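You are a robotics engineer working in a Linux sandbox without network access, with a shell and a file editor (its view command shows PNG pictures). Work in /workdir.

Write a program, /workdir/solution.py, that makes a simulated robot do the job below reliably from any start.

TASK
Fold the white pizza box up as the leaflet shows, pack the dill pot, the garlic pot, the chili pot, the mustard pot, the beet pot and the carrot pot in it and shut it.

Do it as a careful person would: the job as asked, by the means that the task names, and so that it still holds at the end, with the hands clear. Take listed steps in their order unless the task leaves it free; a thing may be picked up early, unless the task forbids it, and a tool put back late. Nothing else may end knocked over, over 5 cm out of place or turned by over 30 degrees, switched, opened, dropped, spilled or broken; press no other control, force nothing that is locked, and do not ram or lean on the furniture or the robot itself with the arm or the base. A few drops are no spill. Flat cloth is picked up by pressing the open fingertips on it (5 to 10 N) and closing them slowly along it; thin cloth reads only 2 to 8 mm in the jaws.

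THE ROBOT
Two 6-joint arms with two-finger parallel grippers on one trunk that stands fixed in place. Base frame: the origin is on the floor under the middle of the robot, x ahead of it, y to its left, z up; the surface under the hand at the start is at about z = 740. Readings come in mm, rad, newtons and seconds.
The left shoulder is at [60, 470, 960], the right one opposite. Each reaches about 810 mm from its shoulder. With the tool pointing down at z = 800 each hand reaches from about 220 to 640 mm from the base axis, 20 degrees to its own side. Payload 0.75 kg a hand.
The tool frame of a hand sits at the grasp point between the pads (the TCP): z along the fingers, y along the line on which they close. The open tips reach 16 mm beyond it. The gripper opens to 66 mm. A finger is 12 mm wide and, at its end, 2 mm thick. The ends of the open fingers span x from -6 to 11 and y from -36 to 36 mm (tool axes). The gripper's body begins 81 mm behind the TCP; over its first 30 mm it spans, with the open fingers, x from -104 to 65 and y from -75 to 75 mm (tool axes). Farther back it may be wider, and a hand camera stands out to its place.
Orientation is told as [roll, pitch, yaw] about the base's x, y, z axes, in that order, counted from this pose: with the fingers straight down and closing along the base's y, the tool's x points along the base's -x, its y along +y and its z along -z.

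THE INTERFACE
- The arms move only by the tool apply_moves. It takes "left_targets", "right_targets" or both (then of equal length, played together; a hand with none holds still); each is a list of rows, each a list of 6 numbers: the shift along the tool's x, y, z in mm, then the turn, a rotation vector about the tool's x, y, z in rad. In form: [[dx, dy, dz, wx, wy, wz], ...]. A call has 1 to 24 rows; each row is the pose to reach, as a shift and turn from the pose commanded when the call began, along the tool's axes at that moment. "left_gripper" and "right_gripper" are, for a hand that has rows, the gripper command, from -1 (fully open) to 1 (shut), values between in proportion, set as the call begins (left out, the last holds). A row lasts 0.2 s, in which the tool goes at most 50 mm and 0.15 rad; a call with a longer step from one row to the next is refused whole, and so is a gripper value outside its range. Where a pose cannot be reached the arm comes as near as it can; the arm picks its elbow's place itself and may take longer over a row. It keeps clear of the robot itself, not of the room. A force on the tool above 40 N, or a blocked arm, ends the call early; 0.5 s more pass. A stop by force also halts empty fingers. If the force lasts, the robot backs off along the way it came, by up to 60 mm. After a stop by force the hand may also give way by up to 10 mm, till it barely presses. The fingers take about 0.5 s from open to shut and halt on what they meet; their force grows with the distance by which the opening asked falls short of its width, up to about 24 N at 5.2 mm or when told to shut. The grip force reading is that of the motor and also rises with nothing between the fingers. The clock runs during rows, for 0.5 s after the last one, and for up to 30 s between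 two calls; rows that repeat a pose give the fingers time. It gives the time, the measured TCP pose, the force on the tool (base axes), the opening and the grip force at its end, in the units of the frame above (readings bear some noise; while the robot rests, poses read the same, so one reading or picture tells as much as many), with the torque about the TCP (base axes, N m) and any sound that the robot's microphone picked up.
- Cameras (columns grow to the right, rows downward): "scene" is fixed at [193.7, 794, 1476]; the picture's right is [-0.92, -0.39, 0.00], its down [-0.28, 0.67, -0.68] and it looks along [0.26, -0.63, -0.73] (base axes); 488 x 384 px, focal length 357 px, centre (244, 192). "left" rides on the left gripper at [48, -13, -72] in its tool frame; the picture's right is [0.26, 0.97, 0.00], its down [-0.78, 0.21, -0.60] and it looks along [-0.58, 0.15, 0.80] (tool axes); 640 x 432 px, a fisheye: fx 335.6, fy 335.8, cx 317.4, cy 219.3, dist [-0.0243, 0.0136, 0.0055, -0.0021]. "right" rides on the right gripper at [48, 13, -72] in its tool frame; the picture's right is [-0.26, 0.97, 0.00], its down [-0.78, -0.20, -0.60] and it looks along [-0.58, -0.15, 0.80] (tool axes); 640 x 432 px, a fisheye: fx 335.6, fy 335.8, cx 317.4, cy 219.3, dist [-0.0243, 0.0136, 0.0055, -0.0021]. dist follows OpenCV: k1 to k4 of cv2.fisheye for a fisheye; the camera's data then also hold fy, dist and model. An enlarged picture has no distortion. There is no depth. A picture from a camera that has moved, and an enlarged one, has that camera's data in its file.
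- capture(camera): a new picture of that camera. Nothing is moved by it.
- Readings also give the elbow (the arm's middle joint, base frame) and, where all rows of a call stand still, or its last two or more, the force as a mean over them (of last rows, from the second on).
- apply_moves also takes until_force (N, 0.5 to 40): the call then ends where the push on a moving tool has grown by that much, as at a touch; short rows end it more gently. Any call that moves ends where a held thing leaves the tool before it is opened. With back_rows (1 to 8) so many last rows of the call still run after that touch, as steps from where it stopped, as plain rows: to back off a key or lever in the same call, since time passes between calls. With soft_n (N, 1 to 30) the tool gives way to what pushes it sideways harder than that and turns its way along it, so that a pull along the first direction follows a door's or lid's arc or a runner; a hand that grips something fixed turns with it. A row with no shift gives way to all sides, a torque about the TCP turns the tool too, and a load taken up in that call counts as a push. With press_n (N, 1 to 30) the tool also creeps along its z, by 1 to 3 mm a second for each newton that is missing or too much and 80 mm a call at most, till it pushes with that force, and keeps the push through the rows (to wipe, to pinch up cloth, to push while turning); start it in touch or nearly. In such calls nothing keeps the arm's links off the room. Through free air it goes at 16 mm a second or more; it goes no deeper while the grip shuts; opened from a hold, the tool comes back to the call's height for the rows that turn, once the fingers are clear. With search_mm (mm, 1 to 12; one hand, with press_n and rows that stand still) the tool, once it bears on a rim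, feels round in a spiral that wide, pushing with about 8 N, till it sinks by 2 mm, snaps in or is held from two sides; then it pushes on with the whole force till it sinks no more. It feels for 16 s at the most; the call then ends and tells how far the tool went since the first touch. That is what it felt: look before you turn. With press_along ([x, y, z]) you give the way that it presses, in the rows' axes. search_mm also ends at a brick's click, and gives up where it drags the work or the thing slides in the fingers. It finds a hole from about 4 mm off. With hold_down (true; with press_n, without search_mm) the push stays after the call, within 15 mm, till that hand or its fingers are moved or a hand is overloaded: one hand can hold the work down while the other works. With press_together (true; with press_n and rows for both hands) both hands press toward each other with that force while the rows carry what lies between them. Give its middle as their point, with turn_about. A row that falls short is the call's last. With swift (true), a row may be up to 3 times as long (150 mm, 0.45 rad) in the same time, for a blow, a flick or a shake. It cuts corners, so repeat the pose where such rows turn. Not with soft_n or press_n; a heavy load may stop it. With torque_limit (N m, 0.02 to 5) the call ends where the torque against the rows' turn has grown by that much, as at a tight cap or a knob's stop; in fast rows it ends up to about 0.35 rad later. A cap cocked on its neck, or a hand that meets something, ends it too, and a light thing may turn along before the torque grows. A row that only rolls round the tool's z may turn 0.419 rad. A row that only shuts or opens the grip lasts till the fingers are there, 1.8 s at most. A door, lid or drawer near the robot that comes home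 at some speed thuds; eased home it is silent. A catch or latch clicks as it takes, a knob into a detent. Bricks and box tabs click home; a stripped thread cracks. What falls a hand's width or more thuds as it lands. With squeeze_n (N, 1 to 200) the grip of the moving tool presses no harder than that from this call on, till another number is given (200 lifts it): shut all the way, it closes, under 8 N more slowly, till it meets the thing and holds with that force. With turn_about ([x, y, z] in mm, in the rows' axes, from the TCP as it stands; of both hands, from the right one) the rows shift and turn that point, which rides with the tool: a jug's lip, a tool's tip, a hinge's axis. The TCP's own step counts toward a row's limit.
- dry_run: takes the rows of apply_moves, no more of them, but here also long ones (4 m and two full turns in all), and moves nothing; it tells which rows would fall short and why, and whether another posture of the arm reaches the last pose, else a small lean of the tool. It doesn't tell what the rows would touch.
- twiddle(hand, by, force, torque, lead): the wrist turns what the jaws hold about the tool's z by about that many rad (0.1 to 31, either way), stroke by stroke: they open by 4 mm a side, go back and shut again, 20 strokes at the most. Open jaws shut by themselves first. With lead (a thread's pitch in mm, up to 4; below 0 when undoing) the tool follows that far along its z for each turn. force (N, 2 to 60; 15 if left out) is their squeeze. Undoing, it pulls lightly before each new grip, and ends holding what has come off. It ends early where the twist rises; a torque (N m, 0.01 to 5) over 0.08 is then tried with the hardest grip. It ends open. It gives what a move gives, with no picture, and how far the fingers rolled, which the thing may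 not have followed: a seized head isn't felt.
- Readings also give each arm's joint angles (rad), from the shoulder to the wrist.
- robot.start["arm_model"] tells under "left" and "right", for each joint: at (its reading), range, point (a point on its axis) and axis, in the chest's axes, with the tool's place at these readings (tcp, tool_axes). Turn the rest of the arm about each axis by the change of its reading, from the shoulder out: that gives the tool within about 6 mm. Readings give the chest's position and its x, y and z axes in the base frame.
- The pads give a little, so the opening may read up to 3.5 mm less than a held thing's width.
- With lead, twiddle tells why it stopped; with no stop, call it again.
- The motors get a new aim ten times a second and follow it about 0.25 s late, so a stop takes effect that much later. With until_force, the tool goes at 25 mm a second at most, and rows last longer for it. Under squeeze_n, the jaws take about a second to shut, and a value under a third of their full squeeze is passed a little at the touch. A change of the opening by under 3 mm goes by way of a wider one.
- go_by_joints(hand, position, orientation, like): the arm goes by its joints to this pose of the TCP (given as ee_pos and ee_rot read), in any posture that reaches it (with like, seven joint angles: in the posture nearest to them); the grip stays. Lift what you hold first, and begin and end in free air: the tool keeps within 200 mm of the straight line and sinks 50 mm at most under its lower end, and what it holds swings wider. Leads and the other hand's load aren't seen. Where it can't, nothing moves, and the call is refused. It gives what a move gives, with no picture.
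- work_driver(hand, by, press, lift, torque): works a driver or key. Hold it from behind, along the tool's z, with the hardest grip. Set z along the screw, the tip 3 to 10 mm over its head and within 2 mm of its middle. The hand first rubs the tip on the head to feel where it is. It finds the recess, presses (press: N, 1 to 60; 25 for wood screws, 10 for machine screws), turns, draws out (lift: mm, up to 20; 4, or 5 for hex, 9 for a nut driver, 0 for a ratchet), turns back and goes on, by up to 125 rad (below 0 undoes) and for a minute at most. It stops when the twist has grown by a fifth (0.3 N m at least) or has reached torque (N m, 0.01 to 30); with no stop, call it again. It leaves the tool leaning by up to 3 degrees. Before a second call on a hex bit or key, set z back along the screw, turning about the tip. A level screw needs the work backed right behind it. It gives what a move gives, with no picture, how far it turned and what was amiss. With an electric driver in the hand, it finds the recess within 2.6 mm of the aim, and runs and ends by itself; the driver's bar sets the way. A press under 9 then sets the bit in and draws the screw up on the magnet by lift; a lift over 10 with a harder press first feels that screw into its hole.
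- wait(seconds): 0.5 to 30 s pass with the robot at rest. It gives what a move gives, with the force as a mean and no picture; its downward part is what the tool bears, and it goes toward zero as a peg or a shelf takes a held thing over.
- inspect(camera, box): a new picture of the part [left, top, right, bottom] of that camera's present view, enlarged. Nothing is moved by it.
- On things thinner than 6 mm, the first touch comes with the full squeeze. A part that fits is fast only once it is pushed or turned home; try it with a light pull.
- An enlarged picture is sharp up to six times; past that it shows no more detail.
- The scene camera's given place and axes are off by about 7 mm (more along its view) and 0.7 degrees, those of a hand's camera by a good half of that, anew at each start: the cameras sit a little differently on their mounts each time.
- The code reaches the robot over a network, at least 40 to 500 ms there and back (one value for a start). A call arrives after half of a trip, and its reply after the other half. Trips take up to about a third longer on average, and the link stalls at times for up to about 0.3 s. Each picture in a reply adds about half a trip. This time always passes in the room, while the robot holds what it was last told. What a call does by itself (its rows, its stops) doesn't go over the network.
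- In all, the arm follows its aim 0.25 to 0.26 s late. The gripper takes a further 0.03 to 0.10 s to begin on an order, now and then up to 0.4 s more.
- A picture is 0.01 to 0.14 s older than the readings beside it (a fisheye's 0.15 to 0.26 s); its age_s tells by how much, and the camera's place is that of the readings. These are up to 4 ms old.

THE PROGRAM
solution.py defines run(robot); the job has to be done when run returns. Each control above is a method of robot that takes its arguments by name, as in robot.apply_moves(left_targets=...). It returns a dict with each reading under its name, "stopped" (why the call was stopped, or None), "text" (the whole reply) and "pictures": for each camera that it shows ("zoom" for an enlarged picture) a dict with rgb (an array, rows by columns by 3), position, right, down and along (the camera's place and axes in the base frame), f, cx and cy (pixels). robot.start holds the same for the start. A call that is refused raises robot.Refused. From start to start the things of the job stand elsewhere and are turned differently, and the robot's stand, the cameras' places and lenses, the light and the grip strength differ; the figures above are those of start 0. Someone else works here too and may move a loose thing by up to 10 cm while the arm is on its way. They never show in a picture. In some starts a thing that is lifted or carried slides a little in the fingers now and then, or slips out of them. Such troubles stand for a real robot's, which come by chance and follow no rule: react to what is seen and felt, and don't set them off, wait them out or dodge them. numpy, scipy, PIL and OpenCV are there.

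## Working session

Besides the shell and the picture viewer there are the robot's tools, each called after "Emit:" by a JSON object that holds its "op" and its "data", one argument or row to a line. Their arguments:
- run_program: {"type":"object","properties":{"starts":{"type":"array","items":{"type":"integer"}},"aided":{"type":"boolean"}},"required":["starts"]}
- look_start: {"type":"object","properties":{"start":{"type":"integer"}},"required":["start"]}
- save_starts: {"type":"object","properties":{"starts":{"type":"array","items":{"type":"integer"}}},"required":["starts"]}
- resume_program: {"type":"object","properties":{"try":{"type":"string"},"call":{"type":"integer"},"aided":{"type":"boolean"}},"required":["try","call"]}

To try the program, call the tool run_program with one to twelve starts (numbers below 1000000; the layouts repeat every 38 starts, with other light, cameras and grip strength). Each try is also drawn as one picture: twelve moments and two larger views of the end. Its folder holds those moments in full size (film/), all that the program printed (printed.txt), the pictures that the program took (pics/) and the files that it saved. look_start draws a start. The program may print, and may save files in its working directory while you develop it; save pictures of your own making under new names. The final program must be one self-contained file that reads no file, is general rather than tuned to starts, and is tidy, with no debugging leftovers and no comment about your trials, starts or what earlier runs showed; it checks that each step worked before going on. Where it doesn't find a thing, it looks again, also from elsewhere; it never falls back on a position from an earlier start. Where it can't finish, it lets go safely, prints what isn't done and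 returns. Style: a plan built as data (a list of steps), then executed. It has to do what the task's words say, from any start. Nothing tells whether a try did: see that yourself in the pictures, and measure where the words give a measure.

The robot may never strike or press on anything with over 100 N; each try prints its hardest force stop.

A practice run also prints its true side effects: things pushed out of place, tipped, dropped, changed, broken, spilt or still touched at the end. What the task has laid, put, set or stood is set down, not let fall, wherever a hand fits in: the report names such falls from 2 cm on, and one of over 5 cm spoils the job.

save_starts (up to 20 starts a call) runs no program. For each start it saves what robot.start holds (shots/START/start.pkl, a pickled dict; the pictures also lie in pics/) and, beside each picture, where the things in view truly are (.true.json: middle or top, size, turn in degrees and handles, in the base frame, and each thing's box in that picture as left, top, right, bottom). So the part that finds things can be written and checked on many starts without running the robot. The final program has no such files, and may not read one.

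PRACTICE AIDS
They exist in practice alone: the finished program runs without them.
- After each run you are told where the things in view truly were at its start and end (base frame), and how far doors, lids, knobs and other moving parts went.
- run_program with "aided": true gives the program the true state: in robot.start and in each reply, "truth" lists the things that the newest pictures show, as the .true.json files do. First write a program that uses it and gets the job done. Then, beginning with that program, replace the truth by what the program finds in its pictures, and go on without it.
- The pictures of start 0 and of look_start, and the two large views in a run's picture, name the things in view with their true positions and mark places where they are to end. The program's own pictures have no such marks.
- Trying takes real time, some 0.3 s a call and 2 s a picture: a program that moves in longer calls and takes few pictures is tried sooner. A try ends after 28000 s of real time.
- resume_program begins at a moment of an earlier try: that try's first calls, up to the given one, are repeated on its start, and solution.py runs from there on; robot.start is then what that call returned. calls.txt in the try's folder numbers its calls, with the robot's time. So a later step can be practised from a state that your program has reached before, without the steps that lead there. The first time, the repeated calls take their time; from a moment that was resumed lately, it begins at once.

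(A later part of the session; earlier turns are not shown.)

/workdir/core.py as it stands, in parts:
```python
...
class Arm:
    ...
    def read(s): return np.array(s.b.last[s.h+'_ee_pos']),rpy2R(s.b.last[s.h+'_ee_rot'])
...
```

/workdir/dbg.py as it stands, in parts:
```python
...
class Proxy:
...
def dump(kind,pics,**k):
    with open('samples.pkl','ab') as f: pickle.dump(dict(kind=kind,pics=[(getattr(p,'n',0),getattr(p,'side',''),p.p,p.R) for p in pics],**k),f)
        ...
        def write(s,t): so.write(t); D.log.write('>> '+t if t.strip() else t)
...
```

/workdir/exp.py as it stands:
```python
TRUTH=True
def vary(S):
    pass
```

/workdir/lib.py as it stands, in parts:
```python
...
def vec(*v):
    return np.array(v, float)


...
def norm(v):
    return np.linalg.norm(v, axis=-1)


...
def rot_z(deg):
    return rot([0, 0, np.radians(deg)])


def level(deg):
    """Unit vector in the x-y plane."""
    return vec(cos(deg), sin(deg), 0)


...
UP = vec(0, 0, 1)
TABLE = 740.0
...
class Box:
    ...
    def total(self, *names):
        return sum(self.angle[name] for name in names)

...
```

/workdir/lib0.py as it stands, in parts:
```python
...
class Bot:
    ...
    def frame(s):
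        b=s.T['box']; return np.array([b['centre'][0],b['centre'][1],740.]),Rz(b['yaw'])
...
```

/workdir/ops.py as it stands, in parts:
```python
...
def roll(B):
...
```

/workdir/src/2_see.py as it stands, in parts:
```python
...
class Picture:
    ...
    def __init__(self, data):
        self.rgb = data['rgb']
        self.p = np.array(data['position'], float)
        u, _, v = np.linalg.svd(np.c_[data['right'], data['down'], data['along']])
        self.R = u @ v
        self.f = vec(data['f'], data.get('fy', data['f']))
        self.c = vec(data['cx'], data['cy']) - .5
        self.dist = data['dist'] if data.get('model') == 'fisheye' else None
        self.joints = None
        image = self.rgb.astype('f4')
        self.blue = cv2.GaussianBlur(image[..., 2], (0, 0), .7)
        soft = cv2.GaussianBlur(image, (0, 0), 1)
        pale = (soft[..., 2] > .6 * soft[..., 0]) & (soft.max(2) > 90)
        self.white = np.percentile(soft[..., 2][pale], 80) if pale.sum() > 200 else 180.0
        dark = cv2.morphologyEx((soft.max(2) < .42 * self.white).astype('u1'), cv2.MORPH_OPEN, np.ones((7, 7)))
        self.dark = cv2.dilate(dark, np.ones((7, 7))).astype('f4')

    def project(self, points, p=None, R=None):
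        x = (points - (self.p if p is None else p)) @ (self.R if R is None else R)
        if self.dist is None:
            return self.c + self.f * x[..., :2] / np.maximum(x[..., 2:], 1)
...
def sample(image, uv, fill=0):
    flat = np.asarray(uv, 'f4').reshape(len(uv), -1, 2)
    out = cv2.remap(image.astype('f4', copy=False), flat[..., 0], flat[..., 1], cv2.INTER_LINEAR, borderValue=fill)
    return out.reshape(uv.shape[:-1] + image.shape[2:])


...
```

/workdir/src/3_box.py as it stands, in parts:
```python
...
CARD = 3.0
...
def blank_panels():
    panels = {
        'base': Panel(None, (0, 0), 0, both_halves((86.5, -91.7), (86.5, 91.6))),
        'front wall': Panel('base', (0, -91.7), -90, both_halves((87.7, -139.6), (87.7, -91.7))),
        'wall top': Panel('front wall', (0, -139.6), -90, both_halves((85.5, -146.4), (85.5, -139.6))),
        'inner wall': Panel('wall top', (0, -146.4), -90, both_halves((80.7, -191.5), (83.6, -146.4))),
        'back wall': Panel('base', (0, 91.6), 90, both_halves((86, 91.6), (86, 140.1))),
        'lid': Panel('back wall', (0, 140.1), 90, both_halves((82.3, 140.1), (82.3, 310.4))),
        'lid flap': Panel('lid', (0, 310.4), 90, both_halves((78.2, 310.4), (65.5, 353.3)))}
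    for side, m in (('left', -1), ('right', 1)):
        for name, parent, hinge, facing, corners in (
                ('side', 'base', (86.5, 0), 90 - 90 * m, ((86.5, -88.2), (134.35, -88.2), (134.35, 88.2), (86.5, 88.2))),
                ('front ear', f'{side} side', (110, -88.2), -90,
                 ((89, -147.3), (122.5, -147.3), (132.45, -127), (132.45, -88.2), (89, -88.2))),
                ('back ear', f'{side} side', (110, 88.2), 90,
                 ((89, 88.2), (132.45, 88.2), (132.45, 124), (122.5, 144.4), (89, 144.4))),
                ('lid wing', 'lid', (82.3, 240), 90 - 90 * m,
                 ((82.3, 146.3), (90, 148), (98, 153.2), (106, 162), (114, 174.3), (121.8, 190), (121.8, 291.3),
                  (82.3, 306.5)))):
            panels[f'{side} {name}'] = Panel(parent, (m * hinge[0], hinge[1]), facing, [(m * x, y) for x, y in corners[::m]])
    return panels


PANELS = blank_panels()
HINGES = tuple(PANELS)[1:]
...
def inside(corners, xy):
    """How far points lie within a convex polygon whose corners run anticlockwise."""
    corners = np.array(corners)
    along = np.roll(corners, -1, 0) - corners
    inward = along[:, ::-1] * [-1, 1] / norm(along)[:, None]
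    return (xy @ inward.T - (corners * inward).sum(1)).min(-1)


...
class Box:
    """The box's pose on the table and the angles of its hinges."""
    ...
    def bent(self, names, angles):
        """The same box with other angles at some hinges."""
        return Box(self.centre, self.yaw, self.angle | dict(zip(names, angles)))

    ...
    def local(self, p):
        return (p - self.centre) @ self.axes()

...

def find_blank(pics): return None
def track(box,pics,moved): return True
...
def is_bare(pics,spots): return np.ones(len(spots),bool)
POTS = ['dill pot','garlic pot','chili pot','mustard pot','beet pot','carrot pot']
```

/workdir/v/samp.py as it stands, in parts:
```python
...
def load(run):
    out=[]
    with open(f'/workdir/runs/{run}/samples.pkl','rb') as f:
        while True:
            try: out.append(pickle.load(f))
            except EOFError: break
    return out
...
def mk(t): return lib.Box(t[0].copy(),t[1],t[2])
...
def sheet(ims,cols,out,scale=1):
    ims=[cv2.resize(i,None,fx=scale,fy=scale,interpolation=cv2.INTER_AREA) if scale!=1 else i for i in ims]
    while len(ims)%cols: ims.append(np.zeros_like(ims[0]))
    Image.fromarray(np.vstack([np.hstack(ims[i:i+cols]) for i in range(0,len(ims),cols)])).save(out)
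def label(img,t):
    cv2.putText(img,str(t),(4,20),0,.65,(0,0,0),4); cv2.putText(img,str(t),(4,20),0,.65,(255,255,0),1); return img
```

```bash
cd /workdir; cat build.py; mv src/3_box.py src/2_box.py; mv src/2_see.py src/3_see.py
python - <<'E'
s=open('/workdir/src/2_box.py').read()
i=s.index('def find_blank(pics)')
s=s[:i].rstrip()+'''


def blank_slabs():
    """The panels, tabs and slots as convex slabs: their panels, their bounding planes and points along their rims."""
    slabs = [(name, panel.corners, True) for name, panel in PANELS.items()]
    for (name, x0, x1, y0, y1), m in product((('inner wall', 32, 63.5, -194.5, -190), ('base', 29.3, 65.8, -86.4, -82)),
                                             (1, -1)):
        slabs.append((name, [(m * x, y) for x, y in ((x0, y0), (x1, y0), (x1, y1), (x0, y1))[::m]], name != 'base'))
    planes, rims = [], []
    for k, (name, corners, white) in enumerate(slabs):
        joined = [panel.corners for other, panel in PANELS.items() if name == panel.parent or other == PANELS[name].parent]
        own = [(*UP, CARD + .1 * (not white), white), (*-UP, 0, white)]
        corners = np.c_[corners, np.zeros(len(corners))]
        for a, b in zip(corners, np.roll(corners, -1, 0)):
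            outward, n = np.cross(b - a, UP) / norm(b - a), int(norm(b - a) / 7) + 1
            own.append((*outward, outward @ a, any(inside(other, ((a + b) / 2 + outward)[:2]) > 0 for other in joined)))
            rims += [(k, *(a + (b - a) * (i + .5) / n + z * UP), *outward) for i in range(n) for z in (0, CARD)]
        planes.append((own + own)[:10])
    return [slab[0] for slab in slabs], np.array(planes), np.array(rims)


def hangs_on(name, hinge):
    return name == hinge or name != 'base' and hangs_on(PANELS[name].parent, hinge)


# A plane is (normal, offset, whether white); a rim point is (slab, point, outward direction).
SLABS, PLANES, RIMS = blank_slabs()
CARRIED = np.array([[hangs_on(name, hinge) for hinge in HINGES] for name in SLABS])
'''
open('/workdir/src/2_box.py','w').write(s)
E
cat > src/3b_track.py <<'E'

# ------------------------------------------------------------------------------------------------------ seeing the box

# Points at which white card should end in a picture, and the directions across the edge, in space and in pixels.
Outline = namedtuple('Outline', 'slab point across uv step weight')


def outline(box, pic):
    frames = box.frames()
    R, p = (np.array([frames[name][i] for name in SLABS]) for i in (0, 1))
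    eye = np.einsum('sj,sjk->sk', pic.p - p, R)
    slab, point, outward = RIMS[:, 0].astype(int), RIMS[:, 1:4], RIMS[:, 4:]
    sight = eye[slab] - point
    above, beside = eye[slab, 2] - CARD / 2, (sight * outward).sum(1)
    near = (above > 0) == (point[:, 2] > 0)
    weight = np.hypot(above, beside)
    across = (abs(above)[:, None] * outward - np.outer(beside * np.sign(above), UP)) / weight[:, None]
    weight /= norm(sight)
    point = np.einsum('njk,nk->nj', R[slab], point) + p[slab]
    uv = pic.project(point)
    use = (near | (beside > 0)) & (sample(pic.dark, uv, 1) < .3)
    slab, point, across, uv, weight, near = (a[use] for a in (slab, point, across, uv, weight, near))
    across = np.einsum('njk,nk->nj', R[slab], across)

    # Cast a ray on either side of each point, to see what the picture should show there.
    margin = across * norm(point - pic.p)[:, None] / 250
    rays = (np.r_[point - margin, point + margin] - pic.p).astype('f4')
    height = PLANES[..., 3] - np.einsum('skj,sj->sk', PLANES[..., :3], eye)
    normals = (np.einsum('sij,skj->ski', R, PLANES[..., :3]) / height[..., None]).astype('f4')
    nearness, behind = normals @ rays.T, np.float32(1e3) * (height > 0)[..., None]
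    entering = nearness + behind
    enter, leave = entering.min(1), (nearness + (behind - 1e3)).max(1)
    enter *= enter > np.maximum(leave, 0)
    first, hit = enter.argmax(0), enter.max(0) > 0
    plane = entering[first, :, np.arange(len(rays))].argmin(1)
    white, own = (hit * PLANES[first, plane, 4]).reshape(2, -1), (hit & (first == np.tile(slab, 2))).reshape(2, -1)
    sign = (white[0] - white[1]) * np.where(near, own.any(0), own[0] & (plane[:len(slab)] % 10 > 1))
    slab, point, across, uv, weight = (a[sign != 0] for a in (slab, point, across * sign[:, None], uv, weight))
    return Outline(slab, point, across, uv, pic.project(point + across) - uv, weight)


def measure(pic, edges, reach):
    """How far each edge lies from where it is expected (mm), and how plainly it shows (0 to 1)."""
    scale = norm(edges.step)
    offset, strength = find_card_edges(pic, edges.uv, edges.step / scale[:, None], reach)
    return offset / scale, strength


def find_card_edges(pic, uv, outward, reach):
    steps = np.arange(-reach - 2, reach + 2.1, .5)
    card = sample(pic.card, uv[:, None] + outward[:, None] * steps[:, None], np.nan)
    drop = np.nan_to_num(card[:, :-4] - card[:, 4:])
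    before, mid, after = drop[:, :-2], drop[:, 1:-1], drop[:, 2:]
    contrast = np.nan_to_num(mid / (card[:, :-6] + card[:, 6:] + .1))
    strength = np.clip((contrast - .1) / .25, 0, 1) * ((mid >= before) & (mid > after) & (before > 0) & (after > 0))
    at = np.arange(len(uv)), (strength / (1 + (steps[3:-3] / reach) ** 2)).argmax(1)
    offset = steps[3:-3][at[1]] + .25 * (before[at] - after[at]) / np.minimum(before[at] - 2 * mid[at] + after[at], -1e-6)
    return np.clip(offset, -reach, reach), strength[at]


def agreement(box, pics, tolerance=2.5):
    """How many more of the expected edges show in the pictures than by chance, and how many are expected."""
    found = expected = 0
    for pic in pics:
        edges = outline(box, pic)
        offset, strength = measure(pic, edges, 5)
        found += edges.weight @ (strength / (1 + (offset / tolerance) ** 4))
        expected += edges.weight.sum()
    return found - .35 * expected, expected


def search_pose(box, pics, reach, turn, step=4, without=()):
    """The box shifted and turned to where its outline fits best."""
    shifts = np.arange(-reach, reach + 1, step)
    shifts = np.array(list(product(shifts, shifts, [0])), 'f4')
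    turns = np.arange(-turn, turn + .1, step * .6)
    score = -1e-5 * ((shifts ** 2).sum(1) + 9 * turns[:, None] ** 2)
    for pic in pics:
        edges = outline(box, pic)
        use = np.flatnonzero(~CARRIED[edges.slab][:, [HINGES.index(name) for name in without]].any(1))[::2]
        for k, angle in enumerate(turns):
            points = (edges.point[use] - box.centre) @ rot_z(angle).T + box.centre
            margin = pic.project(points + step * edges.across[use] @ rot_z(angle).T) - pic.project(points)
            uv = pic.project(points + shifts[:, None])
            drop = sample(pic.cardlike, uv - margin, np.nan) - sample(pic.cardlike, uv + margin, np.nan)
            score[k] += np.nan_to_num(drop - .2) @ edges.weight[use]
    k, i = np.unravel_index(score.argmax(), score.shape)
    return Box(box.centre + shifts[i], box.yaw + turns[k], box.angle)


def search_hinge(box, pics, name):
    """The box with the angle at this hinge that fits best, and by how much that beats any far different angle."""
    step = 1.2 if name in ('back wall', 'lid') else 3
    angles = np.r_[box.angle[name], np.arange(-3, 135 if name == 'inner wall' else 108, step)]
    score = np.array([agreement(box.bent([name], [angle]), pics)[0] for angle in angles]) - abs(angles - angles[0]) / 60
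    best = angles[score.argmax()]
    return box.bent([name], [best]), score.max() - score[abs(angles - best) > 25].max()


def refine(box, prior, pics, moved, reaches=(7, 4, 3)):
    """Fit the pose and the angles to the edges nearby. Returns the box and how uncertain each of these is."""
    lying = [frame[0][2, 2] > .97 for frame in prior.frames().values()][1:]
    spread = vec(50, 50, 1.5, 20, *(.3 if flat else 2.5 for flat in lying))
    spread[[4 + HINGES.index(name) for name in moved]] = [4 if name == 'wall top' else 20 for name in moved]
    usual = vec(0, 0, 0, 0, *((box if name in moved else prior).angle[name] for name in HINGES))
    start, x = box, vec(0, 0, 0, 0, *box.angle.values())
    for reach in reaches:
        frames, rows = box.frames(), []
        axes = np.array([UP] + [frames[name][0] @ level(PANELS[name].facing - 90) for name in HINGES])
        pivots = np.array([box.centre] + [frames[n][0] @ vec(*PANELS[n].hinge, CARD / 2) + frames[n][1] for n in HINGES])
        for pic in pics:
            edges = outline(box, pic)
            offset, strength = measure(pic, edges, reach)
            turning = np.radians(np.cross(edges.point[:, None] - pivots, edges.across[:, None]) * axes).sum(2)
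            turning[:, 1:] *= CARRIED[edges.slab]
            rows.append(np.c_[edges.across, turning, offset, strength * edges.weight])
        rows, change = np.concatenate(rows), np.zeros(len(x))
        J, offset, weight = rows[:, :-2], rows[:, -2], rows[:, -1]
        for scale in (reach / 2, reach / 3, reach / 4, reach / 4):
            weighted = J.T * weight / (1 + ((offset - J @ change) / scale) ** 2) / 1.2 ** 2
            covariance = np.linalg.inv(weighted @ J + np.diag(spread ** -2))
            change = covariance @ (weighted @ offset + (usual - x) / spread ** 2)
        x += change
        box = Box(start.centre + x[:3], start.yaw + x[3], zip(HINGES, x[4:]))
    box.centre[2] = prior.centre[2]
    return box, np.sqrt(np.diag(covariance))


def track(box, pics, moved):
    """Update the box from pictures. Returns whether its pose and the hinges that moved are certain."""
    options = []
    for without in {(), tuple(moved)}:
        guess = search_pose(box, pics, *((40, 9.6) if len(pics) == 1 else (108, 25.2, 6)), without=without)
        guess = refine(guess, box, pics, (), (9, 5))[0].bent(HINGES, box.angle.values())
        if all(norm(guess.centre - other[1].centre) > 3 for other in options):
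            margins = {}
            for name in moved:
                if name != 'wall top':
                    guess, margins[name] = search_hinge(guess, pics, name)
            guess, doubt = refine(guess, box, pics, moved)
            options.append((agreement(guess, pics, 1.5), guess, doubt, margins))
    (found, expected), guess, doubt, margins = max(options, key=lambda option: option[0])
    track.info = found, expected, doubt, margins
    box.centre, box.yaw, box.angle = guess.centre, guess.yaw, guess.angle
    return True


def find_blank(pics): return None
def find_pots(pic,box): return {}
def free_run(pic,box): return 0
def is_bare(pics,spots): return np.ones(len(spots),bool)
POTS = ['dill pot','garlic pot','chili pot','mustard pot','beet pot','carrot pot']
E
python - <<'E'
def sub(f,a,b):
    s=open(f).read(); assert s.count(a)==1,(f,a,s.count(a)); open(f,'w').write(s.replace(a,b))
sub('/workdir/src/3_see.py',"""        self.dark = cv2.dilate(dark, np.ones((7, 7))).astype('f4')
""","""        self.dark = cv2.dilate(dark, np.ones((7, 7))).astype('f4')
        card = np.maximum(self.blue - .35 * cv2.GaussianBlur(image[..., 0], (0, 0), .7), 0) / self.white
        self.card = np.where(self.dark, np.nan, card).astype('f4')
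        self.cardlike = np.where(self.dark, np.nan, np.clip((soft[..., 2] / (soft[..., 0] + 5) - .5) / .2, 0, 1)).astype('f4')
""")
sub('/workdir/src/3_see.py',"""    flat = np.asarray(uv, 'f4').reshape(len(uv), -1, 2)
""","""    if not uv.size:
        return np.zeros(uv.shape[:-1] + image.shape[2:])
    flat = np.asarray(uv, 'f4').reshape(len(uv), -1, 2)
""")
E
python build.py exp.py
cat > /tmp/t5.py <<'E'
import sys,time; sys.path.insert(0,'/workdir/v')
from samp import *
ims=[]
for run,step,j in (('055_start13','fold in the left front',2),('055_start20','crease the inner',-1),('055_start28','fold up the front',-1),('055_start31','roll the',-1),('055_start8','fold up the back',-1),('055_start3','shut the',-1)):
    S=[s for s in load(run) if s['kind']=='track' and s['step'].startswith(step)]
    s=S[j]; P=pic(run,s['pics'][0]); b=mk(s['prior']); t0=time.time(); lib.track(b,[P],s['moved']); t1=time.time(); e=lib.outline(b,P); t2=time.time(); off,st=lib.measure(P,e,3)
    t=mk(s['truth']); print('%.2f %.4f %.4f'%(t1-t0,t2-t1,time.time()-t2),len(e.uv),t.local(b.centre).round(1),round(b.yaw-t.yaw,1),[(n,round(b.angle[n]),round(t.angle[n])) for n in s['moved']],np.round(lib.track.info[:2]),{k:round(v) for k,v in lib.track.info[3].items()})
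    img=P.rgb.copy()
    for uv,q in zip(e.uv,st): cv2.circle(img,(uv*8).astype(int),12,(int(255*(1-q)),int(255*q),0),-1,cv2.LINE_AA,3)
    ims.append(img)
sheet(ims,3,'/tmp/a.png',1)
E
OMP_NUM_THREADS=1 python /tmp/t5.py
```

```text
import sys,glob
s=''.join(open(f).read() for f in sorted(glob.glob('/workdir/src/*.py')))
open('/workdir/lib.py','w').write(s)
if len(sys.argv)>1: s+=open('/workdir/dbg.py').read()+open('/workdir/'+sys.argv[1]).read()
open('/workdir/solution.py','w').write(s)
0.40 0.0027 0.0005 229 [ 0.2 -1.2  0. ] 0.0 [('left front ear', 77, 76), ('left side', 81, 81)] [ 94. 189.] {'left front ear': 19, 'left side': 50}
0.41 0.0037 0.0007 202 [-0.1 -0.5  0. ] 0.1 [('wall top', 0, 2), ('inner wall', 87, 86)] [ 78. 168.] {'inner wall': 27}
0.79 0.0036 0.0006 214 [0.1 0.1 0. ] -0.0 [('front wall', 53, 51), ('wall top', 8, 8), ('inner wall', 70, 71), ('left side', 78, 78), ('right side', 71, 72)] [ 91. 187.] {'front wall': 30, 'inner wall': 24, 'left side': 23, 'right side': 1}
0.78 0.0036 0.0005 135 [-0.6  1.4  0. ] -0.2 [('front wall', 87, 90), ('wall top', 90, 79), ('inner wall', 99, 100), ('left side', 88, 89), ('right side', 88, 89)] [ 41. 116.] {'front wall': 22, 'inner wall': 0, 'left side': 15, 'right side': 17}
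0.99 0.0041 0.0007 257 [-0.1  1.8  0. ] -0.2 [('back wall', 46, 43), ('lid', 11, 15)] [ 51. 204.] {'back wall': 40, 'lid': 39}
0.78 0.0032 0.0004 110 [-0.   0.8  0. ] 0.0 [('back wall', 88, 88), ('lid', 93, 95)] [ 38. 101.] {'back wall': 37, 'lid': 18}
```

View /tmp/a.png

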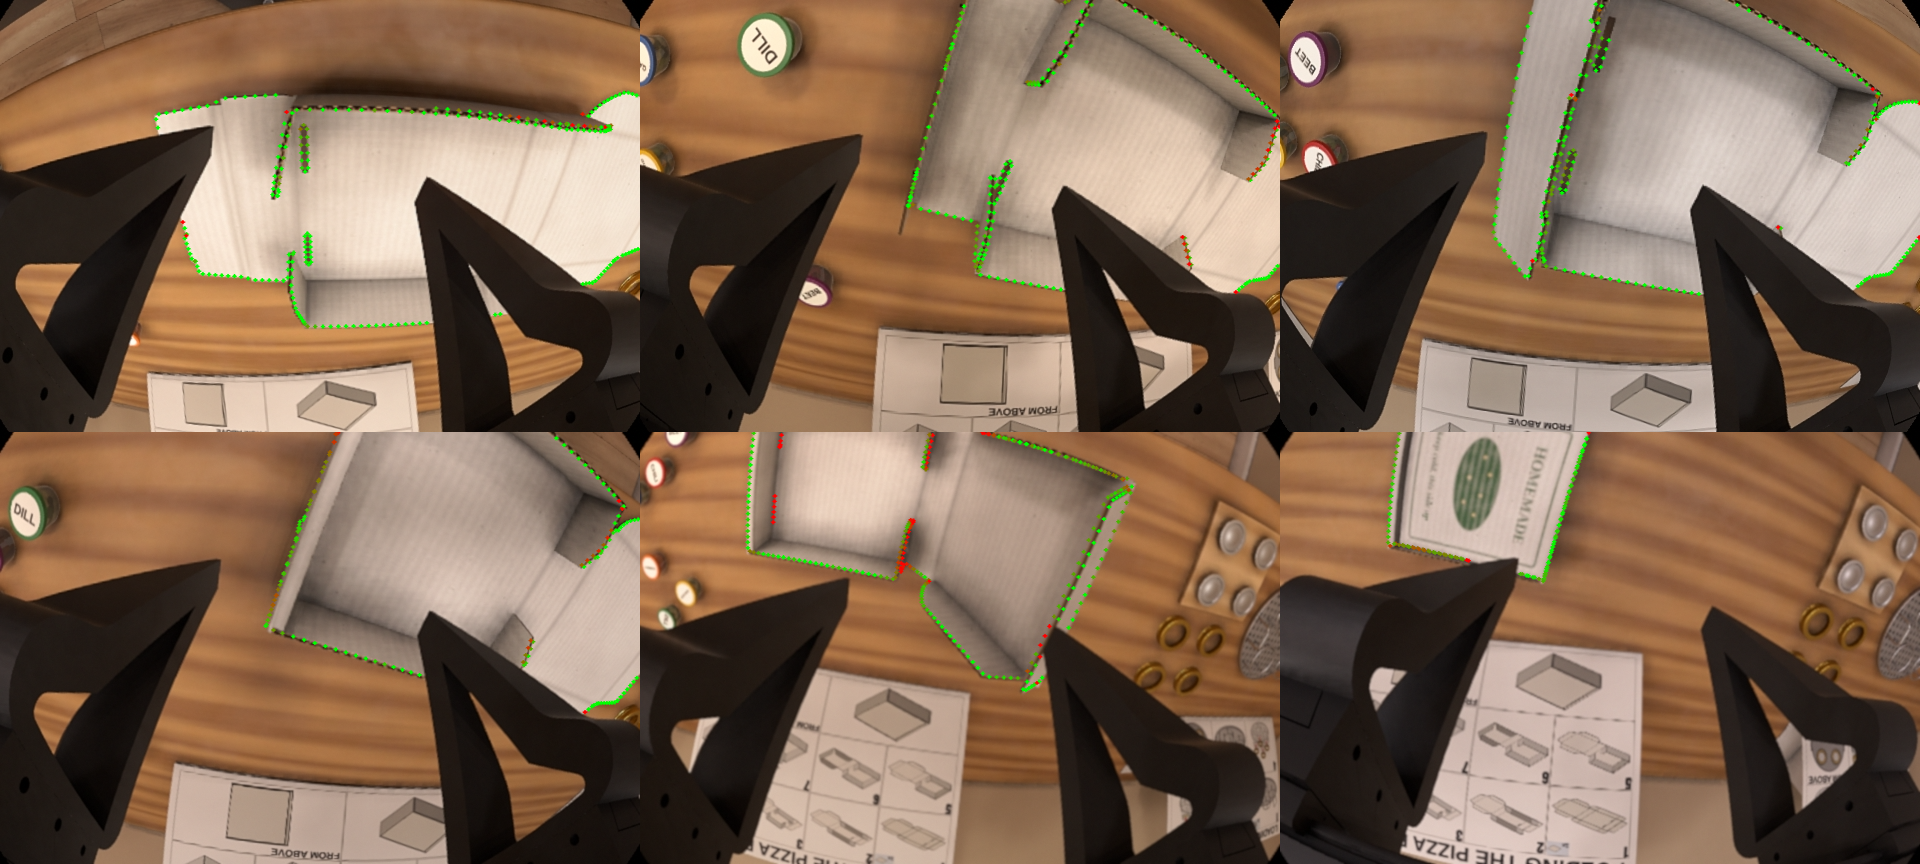

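```bash
cd /workdir; cat > v/ev.py <<'E'
import os; os.environ['OMP_NUM_THREADS']='1'; os.environ['OPENBLAS_NUM_THREADS']='1'
import sys,time,glob; sys.path.insert(0,'/workdir/v')
from samp import *
from multiprocessing import Pool
cv2.setNumThreads(1)
pat=sys.argv[1]; filt=sys.argv[2] if len(sys.argv)>2 else ''; every=int(sys.argv[3]) if len(sys.argv)>3 else 1
def one(run):
    out=[]; last=None
    for i,s in enumerate(load(run)):
        if s['kind']!='track' or not re.search(filt,s['step']) or i%every: continue
        try: P=[pic(run,r) for r in s['pics']]
        except AssertionError: continue
        b=mk(s['prior']); t0=time.process_time(); ok=lib.track(b,P,s['moved'])
        out.append(dict(run=run,i=i,step=s['step'],moved=s['moved'],ok=ok,got=(b.centre,b.yaw,b.angle),truth=s['truth'],prior=s['prior'],info=lib.track.info,time=time.process_time()-t0,n=len(P),eye=P[0].p))
    return out
if __name__=='__main__':
    runs=sorted(os.path.basename(r) for r in glob.glob(f'/workdir/runs/{pat}'))
    with Pool(2) as p: R=sum(p.map(one,runs,1),[])
    pickle.dump(R,open('/tmp/ev.pkl','wb'))
E
cat > v/rep.py <<'E'
import sys; sys.path.insert(0,'/workdir/v')
from samp import *
import collections
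np.set_printoptions(precision=1,suppress=True,linewidth=220)
R=pickle.load(open('/tmp/ev.pkl','rb')); AB=lambda n:''.join(w[0] for w in n.split())
lim=float(sys.argv[1]) if len(sys.argv)>1 else 7
st=collections.defaultdict(list); bad=[]
for r in R:
    g,t=mk(r['got']),mk(r['truth']); h=lib.PANELS[r['moved'][0]].hinge if r['moved'] and set(r['moved'])!=set(lib.SIDES) else (0,0)
    d=t.local(g.at(*h))[:2]-h; e={n:g.angle[n]-t.angle[n] for n in r['moved']}
    if 'wall top' in e: e['inner wall']+=e.pop('wall top')
    if 'back wall' in e: e['lid']+=e['back wall']
    r['d'],r['e']=d,e; m=max([abs(v) for v in e.values()]+[0]); f,x,doubt,mar=r['info'][:4]
    st[r['step'][:24]].append((np.linalg.norm(d),m,f/max(x,1)+.35,r['time'],r['ok'],*d))
    if np.linalg.norm(d)>3.5 or m>lim: bad.append(f"{r['run'][1:3]}/{r['run'].split('start')[1]}:{r['i']} {'ok' if r['ok'] else 'NO'} {d} "+' '.join(f'{AB(n)}{t.angle[n]:.0f}{v:+.0f}(m{mar.get(n,0):.0f},s{doubt[4+lib.HINGES.index(n)]:.1f})' for n,v in e.items() if abs(v)>lim/2)+f' fit {f/max(x,1)+.35:.2f} n{x:.0f} sp{doubt[:2].max():.1f}')
for k,v in st.items():
    v=np.array(v); print(f'{k:25}',len(v),'pos',np.percentile(v[:,0],[50,90,100]),'bias',v[:,5:].mean(0),'ang',np.percentile(v[:,1],[50,90,100]),'fit %.2f %.2f'%(v[:,2].min(),np.median(v[:,2])),'t %.2f'%v[:,3].mean(),'ok %.2f'%v[:,4].mean())
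print(len(bad)); print('\n'.join(bad[:int(sys.argv[2]) if len(sys.argv)>2 else 45]))
E
time python v/ev.py '055_*'; python v/rep.py
```

```text
fold up one side wall     89 pos [0.8 1.3 2. ] bias [0.  0.2] ang [0.5 0.9 1.6] fit 0.71 0.91 t 0.26 ok 1.00
fold up the other side w  85 pos [ 0.5  1.  26.4] bias [-0.3  0.1] ang [ 0.5  1.  41.2] fit 0.59 0.92 t 0.24 ok 1.00
fold in the right front   53 pos [0.7 1.2 1.4] bias [ 0.2 -0. ] ang [0.9 1.3 1.6] fit 0.83 0.91 t 0.34 ok 1.00
fold in the left front e  58 pos [1.  1.8 3. ] bias [-0.2 -0.1] ang [ 1.   1.7 10. ] fit 0.71 0.86 t 0.41 ok 1.00
fold in the right back e  57 pos [0.9 1.5 2.1] bias [0.3 0.6] ang [0.4 0.8 1. ] fit 0.73 0.86 t 0.36 ok 1.00
fold in the left back ea  54 pos [1.  1.5 2.2] bias [-0.1  0.6] ang [0.5 0.9 1.4] fit 0.66 0.82 t 0.46 ok 1.00
crease the inner wall     76 pos [0.7 1.2 1.5] bias [0.1 0.1] ang [0.5 1.3 1.8] fit 0.41 0.77 t 0.36 ok 1.00
fold up the front wall    36 pos [0.6 1.3 1.5] bias [-0.2 -0. ] ang [ 1.8  4.9 59.3] fit 0.66 0.84 t 0.55 ok 1.00
roll the inner wall over  66 pos [0.7 1.2 1.8] bias [-0.1  0.2] ang [ 1.3  6.1 96.6] fit 0.50 0.83 t 0.66 ok 1.00
fold up the right lid wi  88 pos [1.5 2.4 3.2] bias [-0.   0.9] ang [ 0.8  1.3 59.2] fit 0.54 0.86 t 0.24 ok 1.00
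fold up the left lid win  67 pos [1.5 2.6 3.6] bias [0.2 1. ] ang [0.9 2.2 3.9] fit 0.53 0.89 t 0.23 ok 1.00
fold up the lid flap      47 pos [1.6 2.9 3.7] bias [-0.2 -0. ] ang [2.  3.8 4.7] fit 0.51 0.78 t 0.22 ok 1.00
fold up the back wall an  55 pos [1.4 2.2 4.5] bias [0.1 1. ] ang [ 2.4 17.1 19.6] fit 0.46 0.72 t 0.71 ok 1.00
pack the six pots         93 pos [1.1 1.6 2.2] bias [-0.1  0.8] ang [ 0.   1.1 99.7] fit 0.56 0.78 t 0.33 ok 1.00
shut the lid              39 pos [ 1.6  3.  14.3] bias [-0.4  1.4] ang [ 2.4  9.  21.7] fit 0.33 0.72 t 0.81 ok 1.00
move pots out of the way  1 pos [0.6 0.6 0.6] bias [ 0.1 -0.6] ang [13.8 13.8 13.8] fit 0.91 0.91 t 2.52 ok 1.00
41
55/13:15 ok [-26.4   0.3] rs73-41(m22,s6.6) fit 0.61 n50 sp2.9
55/13:47 ok [ 0.  -0.6] rs74-59(m1,s1.1) fit 0.85 n172 sp0.5
55/13:73 ok [0.  4.1]  fit 0.64 n187 sp0.5
55/13:75 ok [1.4 1.4] bw-0+16(m41,s2.2) l-1+17(m29,s3.1) fit 0.76 n164 sp0.6
55/17:24 ok [ 0.3 -1.8] lfe-6+10(m7,s1.5) fit 0.76 n77 sp0.9
55/17:49 ok [-0.2  0.5] iw99+10(m1,s20.0) fit 0.92 n121 sp0.9
55/17:73 ok [1.3 1.2] bw-0+16(m39,s2.3) l-2+15(m37,s3.3) fit 0.71 n136 sp0.7
55/17:106 ok [1.9 2. ] bw51+16(m21,s3.6) l55-4(m1,s4.0) fit 0.33 n76 sp2.3
55/2:73 ok [-0.3  0.5] bw0+15(m2,s2.6) l-1+18(m2,s3.5) fit 0.72 n155 sp0.7
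55/2:106 ok [-3.3 -0.1] l94-11(m10,s0.8) fit 0.89 n60 sp1.0
55/20:5 ok [ 0.1 -0.6] ls0-14(m3,s8.5) fit 0.91 n227 sp0.3
55/20:52 ok [ 0.1 -0.5] fw53+8(m17,s3.8) iw86-42(m1,s7.2) fit 0.83 n252 sp0.4
55/20:55 ok [-0.4 -0.1] iw100-97(m3,s5.2) lfe90-8(m2,s1.3) rfe90-9(m9,s1.0) fit 0.88 n204 sp0.5
55/20:56 ok [-0.4 -0.2] iw100+9(m3,s3.9) fit 0.90 n129 sp0.8
55/20:78 ok [-1.5 -0.1] bw-0+20(m61,s2.1) l-2+16(m54,s2.6) fit 0.77 n173 sp0.7
55/20:110 ok [-5.  -0.9] l95-11(m15,s0.8) fit 0.86 n85 sp0.7
55/22:58 ok [-1.3 -0.5] rlw86-59(m1,s20.0) fit 0.63 n93 sp1.3
55/22:66 ok [-2.5 -2.7]  fit 0.93 n36 sp2.2
55/22:72 ok [0.4 1.2] bw0+17(m42,s2.3) l-1+16(m35,s3.0) fit 0.74 n135 sp0.7
55/22:104 ok [-2.  14.2] l93-9(m1,s3.1) fit 0.43 n66 sp2.5
55/28:17 ok [17.2 -0.1] rs72+20(m1,s0.4) fit 0.68 n103 sp1.2
55/28:71 ok [1.  1.1] bw0+17(m35,s2.2) l-1+16(m33,s2.7) fit 0.72 n148 sp0.7
55/28:81 ok [-0.   1.3] lfe90-10(m1,s1.5) rfe90-10(m9,s1.3) fit 0.73 n193 sp0.7
55/28:92 ok [0.3 2.1] iw97-100(m0,s5.8) bw43+5(m43,s2.1) lf73+4(m14,s1.6) ls89-86(m1,s20.0) lbe90+9(m2,s20.0) rfe90-10(m2,s1.5) fit 0.69 n187 sp0.9
55/28:96 ok [-0.3  1.1] lfe90-10(m1,s1.5) rfe90-9(m11,s1.2) fit 0.73 n194 sp0.6
55/3:50 ok [-0.3  0.2] iw93+10(m0,s20.0) fit 0.71 n128 sp1.1
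55/3:72 ok [1.2 0.8] bw0+17(m3,s2.4) l-2+15(m6,s3.0) fit 0.59 n156 sp0.8
55/30:16 ok [-21.5  -0.7] rs73-33(m22,s7.1) fit 0.59 n51 sp3.8
55/31:55 ok [-1.   1.4] iw100+10(m0,s20.0) fit 0.71 n116 sp1.1
55/31:76 ok [-0.8  0.2] bw0+17(m55,s2.3) l-2+17(m44,s3.2) fit 0.71 n164 sp0.7
55/31:90 ok [-2.2  0. ] rfe90-9(m10,s1.3) fit 0.70 n189 sp0.7
55/31:112 ok [-0.3 -0.2] bw51+22(m28,s9.0) l56-20(m3,s11.5) fit 0.43 n74 sp2.3
55/36:46 ok [0.7 0.7] fw53-11(m1,s1.8) iw77-36(m10,s4.6) lfe84-6(m0,s20.0) rfe84-71(m4,s3.1) fit 0.74 n269 sp0.4
55/5:79 ok [-1.1  0.6] bw-0+18(m30,s2.4) l-1+18(m22,s3.1) fit 0.73 n142 sp0.8
55/5:85 ok [-1.3  0.8] lfe90-10(m1,s1.6) rfe90-9(m10,s1.3) fit 0.73 n210 sp0.7
55/5:115 ok [-1.4 13.3] bw87-6(m4,s13.6) fit 0.64 n82 sp2.4
55/8:52 ok [ 0.2 -0.6] rs73-59(m0,s1.2) fit 0.66 n203 sp0.5
55/8:71 ok [2. 3.]  fit 0.73 n93 sp1.1
55/8:78 ok [-0.5  4.5]  fit 0.55 n189 sp0.6
55/8:80 ok [1.6 2. ] bw0+17(m43,s2.4) l-1+16(m37,s3.0) fit 0.57 n159 sp0.8
55/8:93 ok [0.1 1.6] lfe90-10(m1,s1.7) rfe90-10(m10,s1.4) fit 0.56 n171 sp0.8
real	3m43.518s
user	7m4.690s
sys	0m2.213s
```

```bash
cd /workdir; cat >> v/samp.py <<'E'
def show(r,k=0,truth=False):
    s=load(r['run'])[r['i']]; P=pic(r['run'],s['pics'][k]); b=mk(r['truth'] if truth else r['got']); e=lib.outline(b,P); off,st=lib.measure(P,e,5); st=st/(1+(off/1.5)**4)
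    img=P.rgb.copy()
    for uv,q in zip(e.uv,st): cv2.circle(img,(uv*8).astype(int),11,(int(255*(1-q)),int(255*q),0),-1,cv2.LINE_AA,3)
    return label(img,f"{r['run']}:{r['i']}")
E
cat > /tmp/t6.py <<'E'
import sys; sys.path.insert(0,'/workdir/v')
from samp import *
R=pickle.load(open('/tmp/ev.pkl','rb')); seen=set(); ims=[]
for r in sorted(R,key=lambda r:r['info'][0]/r['info'][1]):
    if r['step'] not in seen and not r['step'].startswith('shut'): seen.add(r['step']); ims.append(show(r))
    if len(ims)==5: break
ims.append(show([r for r in R if r['run']=='055_start28' and r['i']==17][0]))
sheet(ims,3,'/tmp/a.png')
E
python /tmp/t6.py; for s in runs/055_start*; do echo -n "$(basename $s) $(grep -o 'heard: [a-z, ]*' $s/log.txt | tr '\n' ';') | "; done
```

```text
055_start13 heard: click, click; | 055_start17 heard: click, click; | 055_start2 heard: click, click; | 055_start20 heard: click, click; | 055_start22 heard: click, click; | 055_start28 heard: click, click; | 055_start3 heard: click, click; | 055_start30  | 055_start31 heard: click, click; | 055_start36 heard: click, click; | 055_start5 heard: click, click; | 055_start8 heard: click, click; | 
```

View /tmp/a.png

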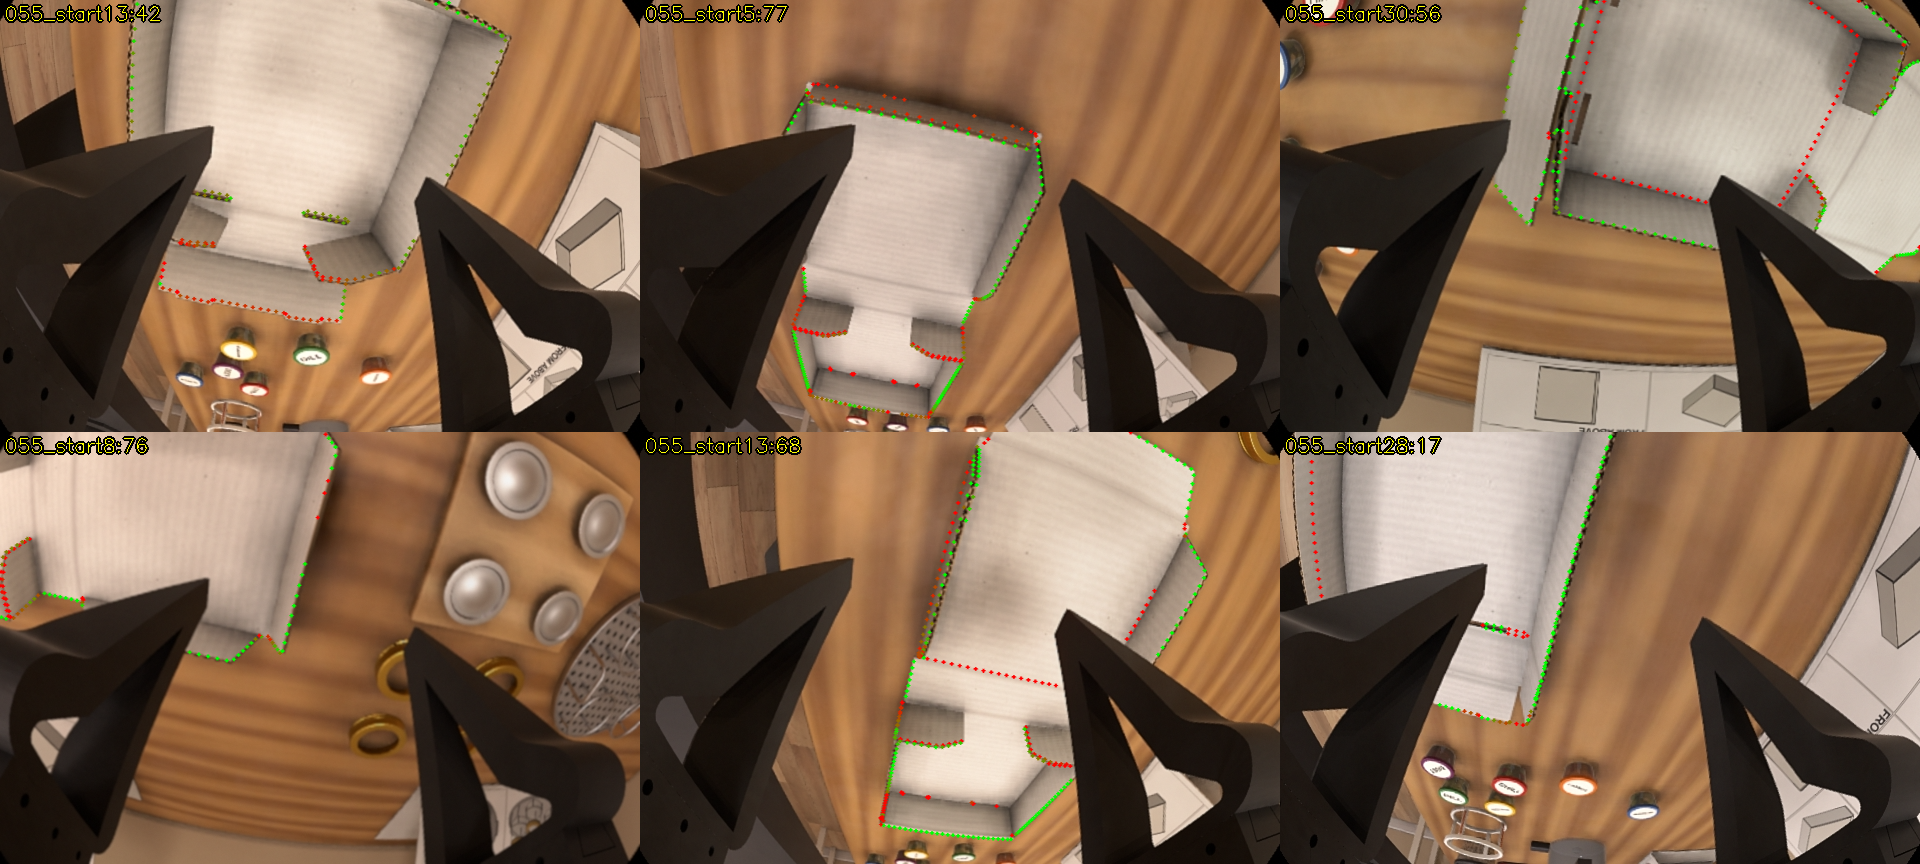

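```bash
cd /workdir; python - <<'E'
f='/workdir/src/3b_track.py'
def sub(a,b,f=f):
    s=open(f).read(); assert s.count(a)==1,(f,a,s.count(a)); open(f,'w').write(s.replace(a,b))
sub("np.float32(1e3) * (height > 0)","np.float32(2 ** 30) * (height > 0)")
sub("(behind - 1e3)","(behind - 2 ** 30)")
sub("[:, None] / 250","[:, None] / 200")
sub("(plane[:len(slab)] % 10 > 1)","(abs(PLANES[first, plane, 2])[:len(slab)] < .5)")
s=open(f).read()
i,j=s.index('def search_hinge'),s.index('def find_blank')
s=s[:i]+'''# Two hinges that fold together are searched as one: how much of their total falls to the first.
PAIRS = {'inner wall': ('wall top', (0, 100, 140, 180), (0, 6, 15, 82)),
         'lid': ('back wall', (0, 14, 57, 106, 150, 181), (0, 16, 42, 51, 80, 88))}


def search_hinge(box, pics, name):
    """The box with the angle at this hinge that fits best, and by how much that beats any far different angle."""
    if name in PAIRS:
        first, totals, shares = PAIRS[name]
        angles = np.r_[box.total(first, name), np.arange(-2, 184, 1 if name == 'lid' else 3)]
        boxes = [box.bent((first, name), (share, a - share)) for a, share in zip(angles, np.interp(angles, totals, shares))]
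    else:
        angles = np.r_[box.angle[name], np.arange(-3, 108, 3)]
        boxes = [box.bent([name], [a]) for a in angles]
    boxes[0] = box
    unlikely = abs(angles - angles[0]) / 40 + np.clip(.7 * angles[0] - angles, 0, 30) / 3  # a crease stays bent
    score = np.array([agreement(other, pics)[0] for other in boxes]) - unlikely
    best = score.argmax()
    return boxes[best], score[best] - score[abs(angles - angles[best]) > 25].max()


def refine(box, prior, pics, moved, reaches=(9, 6, 4, 3)):
    """Fit the pose and the angles to the edges nearby. Returns the box and how uncertain each of these is."""
    spread = vec(50, 50, 1.5, 20, *(20 if name in moved and name != 'wall top' else .3 if R[2, 2] > .99 else 3.5
                                    for name, (R, _) in list(box.frames().items())[1:]))
    usual = vec(0, 0, 0, 0, *((box if name in moved else prior).angle[name] for name in HINGES))
    start, x, below = box, vec(0, 0, 0, 0, *box.angle.values()), vec(*pics[0].p[:2], TABLE)
    for reach in reaches:
        frames, rows = box.frames(), []
        axes = np.array([UP] + [frames[name][0] @ level(PANELS[name].facing - 90) for name in HINGES])
        pivots = np.array([below] + [frames[name][0] @ vec(*PANELS[name].hinge, CARD / 2) + frames[name][1] for name in HINGES])
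        for pic in pics:
            edges = outline(box, pic)
            offset, strength = measure(pic, edges, reach)
            turning = np.radians(np.cross(edges.point[:, None] - pivots, edges.across[:, None]) * axes).sum(2)
            turning[:, 1:] *= CARRIED[edges.slab]
            rows.append(np.c_[edges.across, turning, offset, strength * edges.weight])
        rows, change = np.concatenate(rows), np.zeros(len(x))
        J, offset, weight = rows[:, :-2], rows[:, -2], rows[:, -1]
        for scale in (reach / 2, reach / 3, reach / 4, reach / 4):
            weighted = J.T * weight / (1 + ((offset - J @ change) / scale) ** 2) / 1.2 ** 2
            covariance = np.linalg.inv(weighted @ J + np.diag(spread ** -2))
            change = covariance @ (weighted @ offset + (usual - x) / spread ** 2)
        x += change
        box = Box(below + rot_z(x[3]) @ (start.centre - below) + x[:3], start.yaw + x[3], zip(HINGES, x[4:]))
    box.centre[2] = prior.centre[2]
    return box, np.sqrt(np.diag(covariance))


def track(box, pics, moved):
    """Update the box from pictures. Returns whether its pose and the hinges that moved are certain."""
    options = []
    for without in dict.fromkeys([tuple(moved), ()]):
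        guess = search_pose(box, pics, *((40, 9.6) if len(pics) == 1 else (108, 25.2, 6)), without=without)
        if all(norm(guess.centre - other[-1].centre) > 5 for other in options):
            start, margins = guess, {}
            guess = refine(guess, box, pics, (), (9, 5))[0]
            guess = guess.bent(moved, [box.angle[name] for name in moved])
            for name in moved:
                if name not in ('wall top', 'back wall'):
                    guess, margins[name] = search_hinge(guess, pics, name)
            guess, doubt = refine(guess, box, pics, moved)
            options.append((agreement(guess, pics), guess, doubt, margins, start))
    (found, expected), guess, doubt, margins, _ = max(options, key=lambda option: option[0])
    track.info = found, expected, doubt, margins
    box.centre, box.yaw, box.angle = guess.centre, guess.yaw, guess.angle
    return found > .27 * expected and doubt[:2].max() < 1.4 and min(margins.values(), default=9) > 4


'''+s[j:]
open(f,'w').write(s)
sub("""        b=mk(s['prior']); t0""","""        mv=s['moved']
        if len(mv)>8: mv=lastmv
        elif len(mv)>1: mv=tuple(n for n in mv if n not in lib.SIDES)
        if s['step'].startswith('roll') and s['prior'][2]['inner wall']>84 and s['truth'][2]['wall top']>60: mv=()
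        lastmv=s['moved']=mv; b=mk(s['prior'])
        if last and every==1:
            g,t=last
            if np.allclose(t[0],b.centre): b.centre,b.yaw=g.centre.copy(),g.yaw
            b.angle={n:g.angle[n] if b.angle[n]==t[2][n] else b.angle[n] for n in b.angle}
        if s['step'].startswith('shut') and s['truth'][2]['lid']>40 and b.angle['lid']<30: b.angle.update({'back wall':88,'lid':93,'lid flap':88})
        t0""",'/workdir/v/ev.py')
sub("""    return out
if __name""","""        g=mk((b.centre,b.yaw,dict(b.angle)))
        if not ok: g=mk(s['truth']); g.angle=b.angle|{n:g.angle[n] for n in mv}
        if not ok and np.linalg.norm(b.centre-g.centre)>4: g=mk(s['truth'])
        last=g,s['truth']
    return out
if __name""",'/workdir/v/ev.py')
sub("out=[]; last=None","out=[]; last=None; lastmv=()",'/workdir/v/ev.py')
r='/workdir/v/rep.py'
sub("    r['d'],r['e']=d,e;","    if r['step'].startswith('fold up the back') and t.angle['back wall']<3 and g.angle['back wall']>10: e={}\n    e.update({n:g.angle[n]-t.angle[n] for n in lib.HINGES if n not in r['moved'] and abs(g.angle[n]-t.angle[n])>9 and n.endswith(('side','wing','back ear'))})\n    r['d'],r['e']=d,e;",r)
sub("    st[r['step'][:24]].append((np.linalg.norm(d),m,","    st[r['step'][:24]].append((np.linalg.norm(d)*r['ok'],m*r['ok'],",r)
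sub("if np.linalg.norm(d)>3.5 or m>lim:","if (np.linalg.norm(d)>3.8 or m>lim) and (r['ok'] or len(sys.argv)>3):",r)
sub("'bias',v[:,5:].mean(0),","",r)
sub("'ok %.2f'%v[:,4].mean())","'ok %.2f'%v[:,4].mean(),'why fit/sp/m',[sum(f(r['info']) for r in R if r['step'][:24]==k) for f in (lambda i:int(i[0]<.27*i[1]),lambda i:int(i[2][:2].max()>1.4),lambda i:int(min(i[3].values(),default=9)<4))])",r)
E
python build.py exp.py; time python v/ev.py '055_*'; python v/rep.py
```

```text
fold up one side wall     89 pos [0.8 1.3 2. ] ang [0.4 0.9 1.7] fit 0.83 0.94 t 0.24 ok 1.00 why fit/sp/m [0, 0, 0]
fold up the other side w  85 pos [ 0.5  1.2 15.8] ang [ 0.4  1.  18.4] fit 0.65 0.94 t 0.20 ok 0.99 why fit/sp/m [0, 1, 0]
fold in the right front   53 pos [0.6 1.2 6.9] ang [0.8 1.3 9.1] fit 0.81 0.93 t 0.18 ok 0.98 why fit/sp/m [0, 0, 1]
fold in the left front e  58 pos [0.9 1.8 2.9] ang [1.  1.6 6.1] fit 0.78 0.88 t 0.23 ok 0.98 why fit/sp/m [0, 0, 1]
fold in the right back e  57 pos [0.8 1.6 2.2] ang [0.1 0.3 0.8] fit 0.75 0.88 t 0.18 ok 1.00 why fit/sp/m [0, 0, 0]
fold in the left back ea  54 pos [1.  1.5 2.1] ang [0.3 0.8 1.4] fit 0.73 0.87 t 0.27 ok 1.00 why fit/sp/m [0, 0, 0]
crease the inner wall     76 pos [0.7 1.1 1.3] ang [0.6 1.2 1.8] fit 0.68 0.81 t 0.34 ok 1.00 why fit/sp/m [0, 0, 0]
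fold up the front wall    36 pos [0.6 1.2 1.5] ang [1.5 5.1 5.6] fit 0.76 0.87 t 0.49 ok 0.97 why fit/sp/m [0, 0, 1]
roll the inner wall over  66 pos [0.7 1.2 1.9] ang [0.9 2.5 3.4] fit 0.71 0.85 t 0.27 ok 0.95 why fit/sp/m [0, 1, 2]
fold up the right lid wi  88 pos [1.6 2.4 3.2] ang [0.5 1.3 4. ] fit 0.54 0.86 t 0.18 ok 0.94 why fit/sp/m [3, 2, 0]
fold up the left lid win  67 pos [1.4 2.7 3.8] ang [1.  2.7 3.7] fit 0.63 0.92 t 0.21 ok 0.87 why fit/sp/m [0, 9, 0]
fold up the lid flap      47 pos [1.4 2.7 3.6] ang [0.7 3.2 3.6] fit 0.54 0.85 t 0.22 ok 0.79 why fit/sp/m [3, 7, 1]
fold up the back wall an  55 pos [ 1.5  2.8 10.5] ang [ 1.1  3.2 16.7] fit 0.56 0.75 t 0.75 ok 0.93 why fit/sp/m [3, 1, 0]
pack the six pots         93 pos [1.3 1.8 2.2] ang [0. 0. 0.] fit 0.55 0.77 t 0.08 ok 0.96 why fit/sp/m [4, 0, 0]
shut the lid              39 pos [0.  2.2 3.1] ang [0.  3.5 4.4] fit 0.43 0.73 t 0.54 ok 0.44 why fit/sp/m [6, 18, 1]
move pots out of the way  1 pos [0.7 0.7 0.7] ang [0. 0. 0.] fit 0.93 0.93 t 0.10 ok 1.00 why fit/sp/m [0, 0, 0]
8
55/13:15 ok [15.5  3.3] rs73+18(m10,s0.4) ls84-11(m0,s2.7) fit 0.65 n107 sp1.0
55/17:19 ok [5.3 1.7] rs83+5(m35,s0.4) fit 0.88 n101 sp1.0
55/17:20 ok [6.9 0.9] ls85-9(m0,s1.8) fit 0.81 n102 sp0.6
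55/22:70 ok [ -0.3 -10.5] lf85-17(m10,s0.6) fit 0.75 n167 sp1.1
55/28:20 ok [6.3 1.6] rs82+6(m27,s0.4) fit 0.86 n92 sp1.0
55/31:17 ok [15.2 -0.8] rs73+18(m11,s0.4) fit 0.72 n99 sp1.2
55/8:71 ok [2.  3.3]  fit 0.75 n92 sp1.2
55/8:78 ok [-0.6  3.9]  fit 0.71 n173 sp0.7
real	2m36.630s
user	5m5.108s
sys	0m0.893s
```

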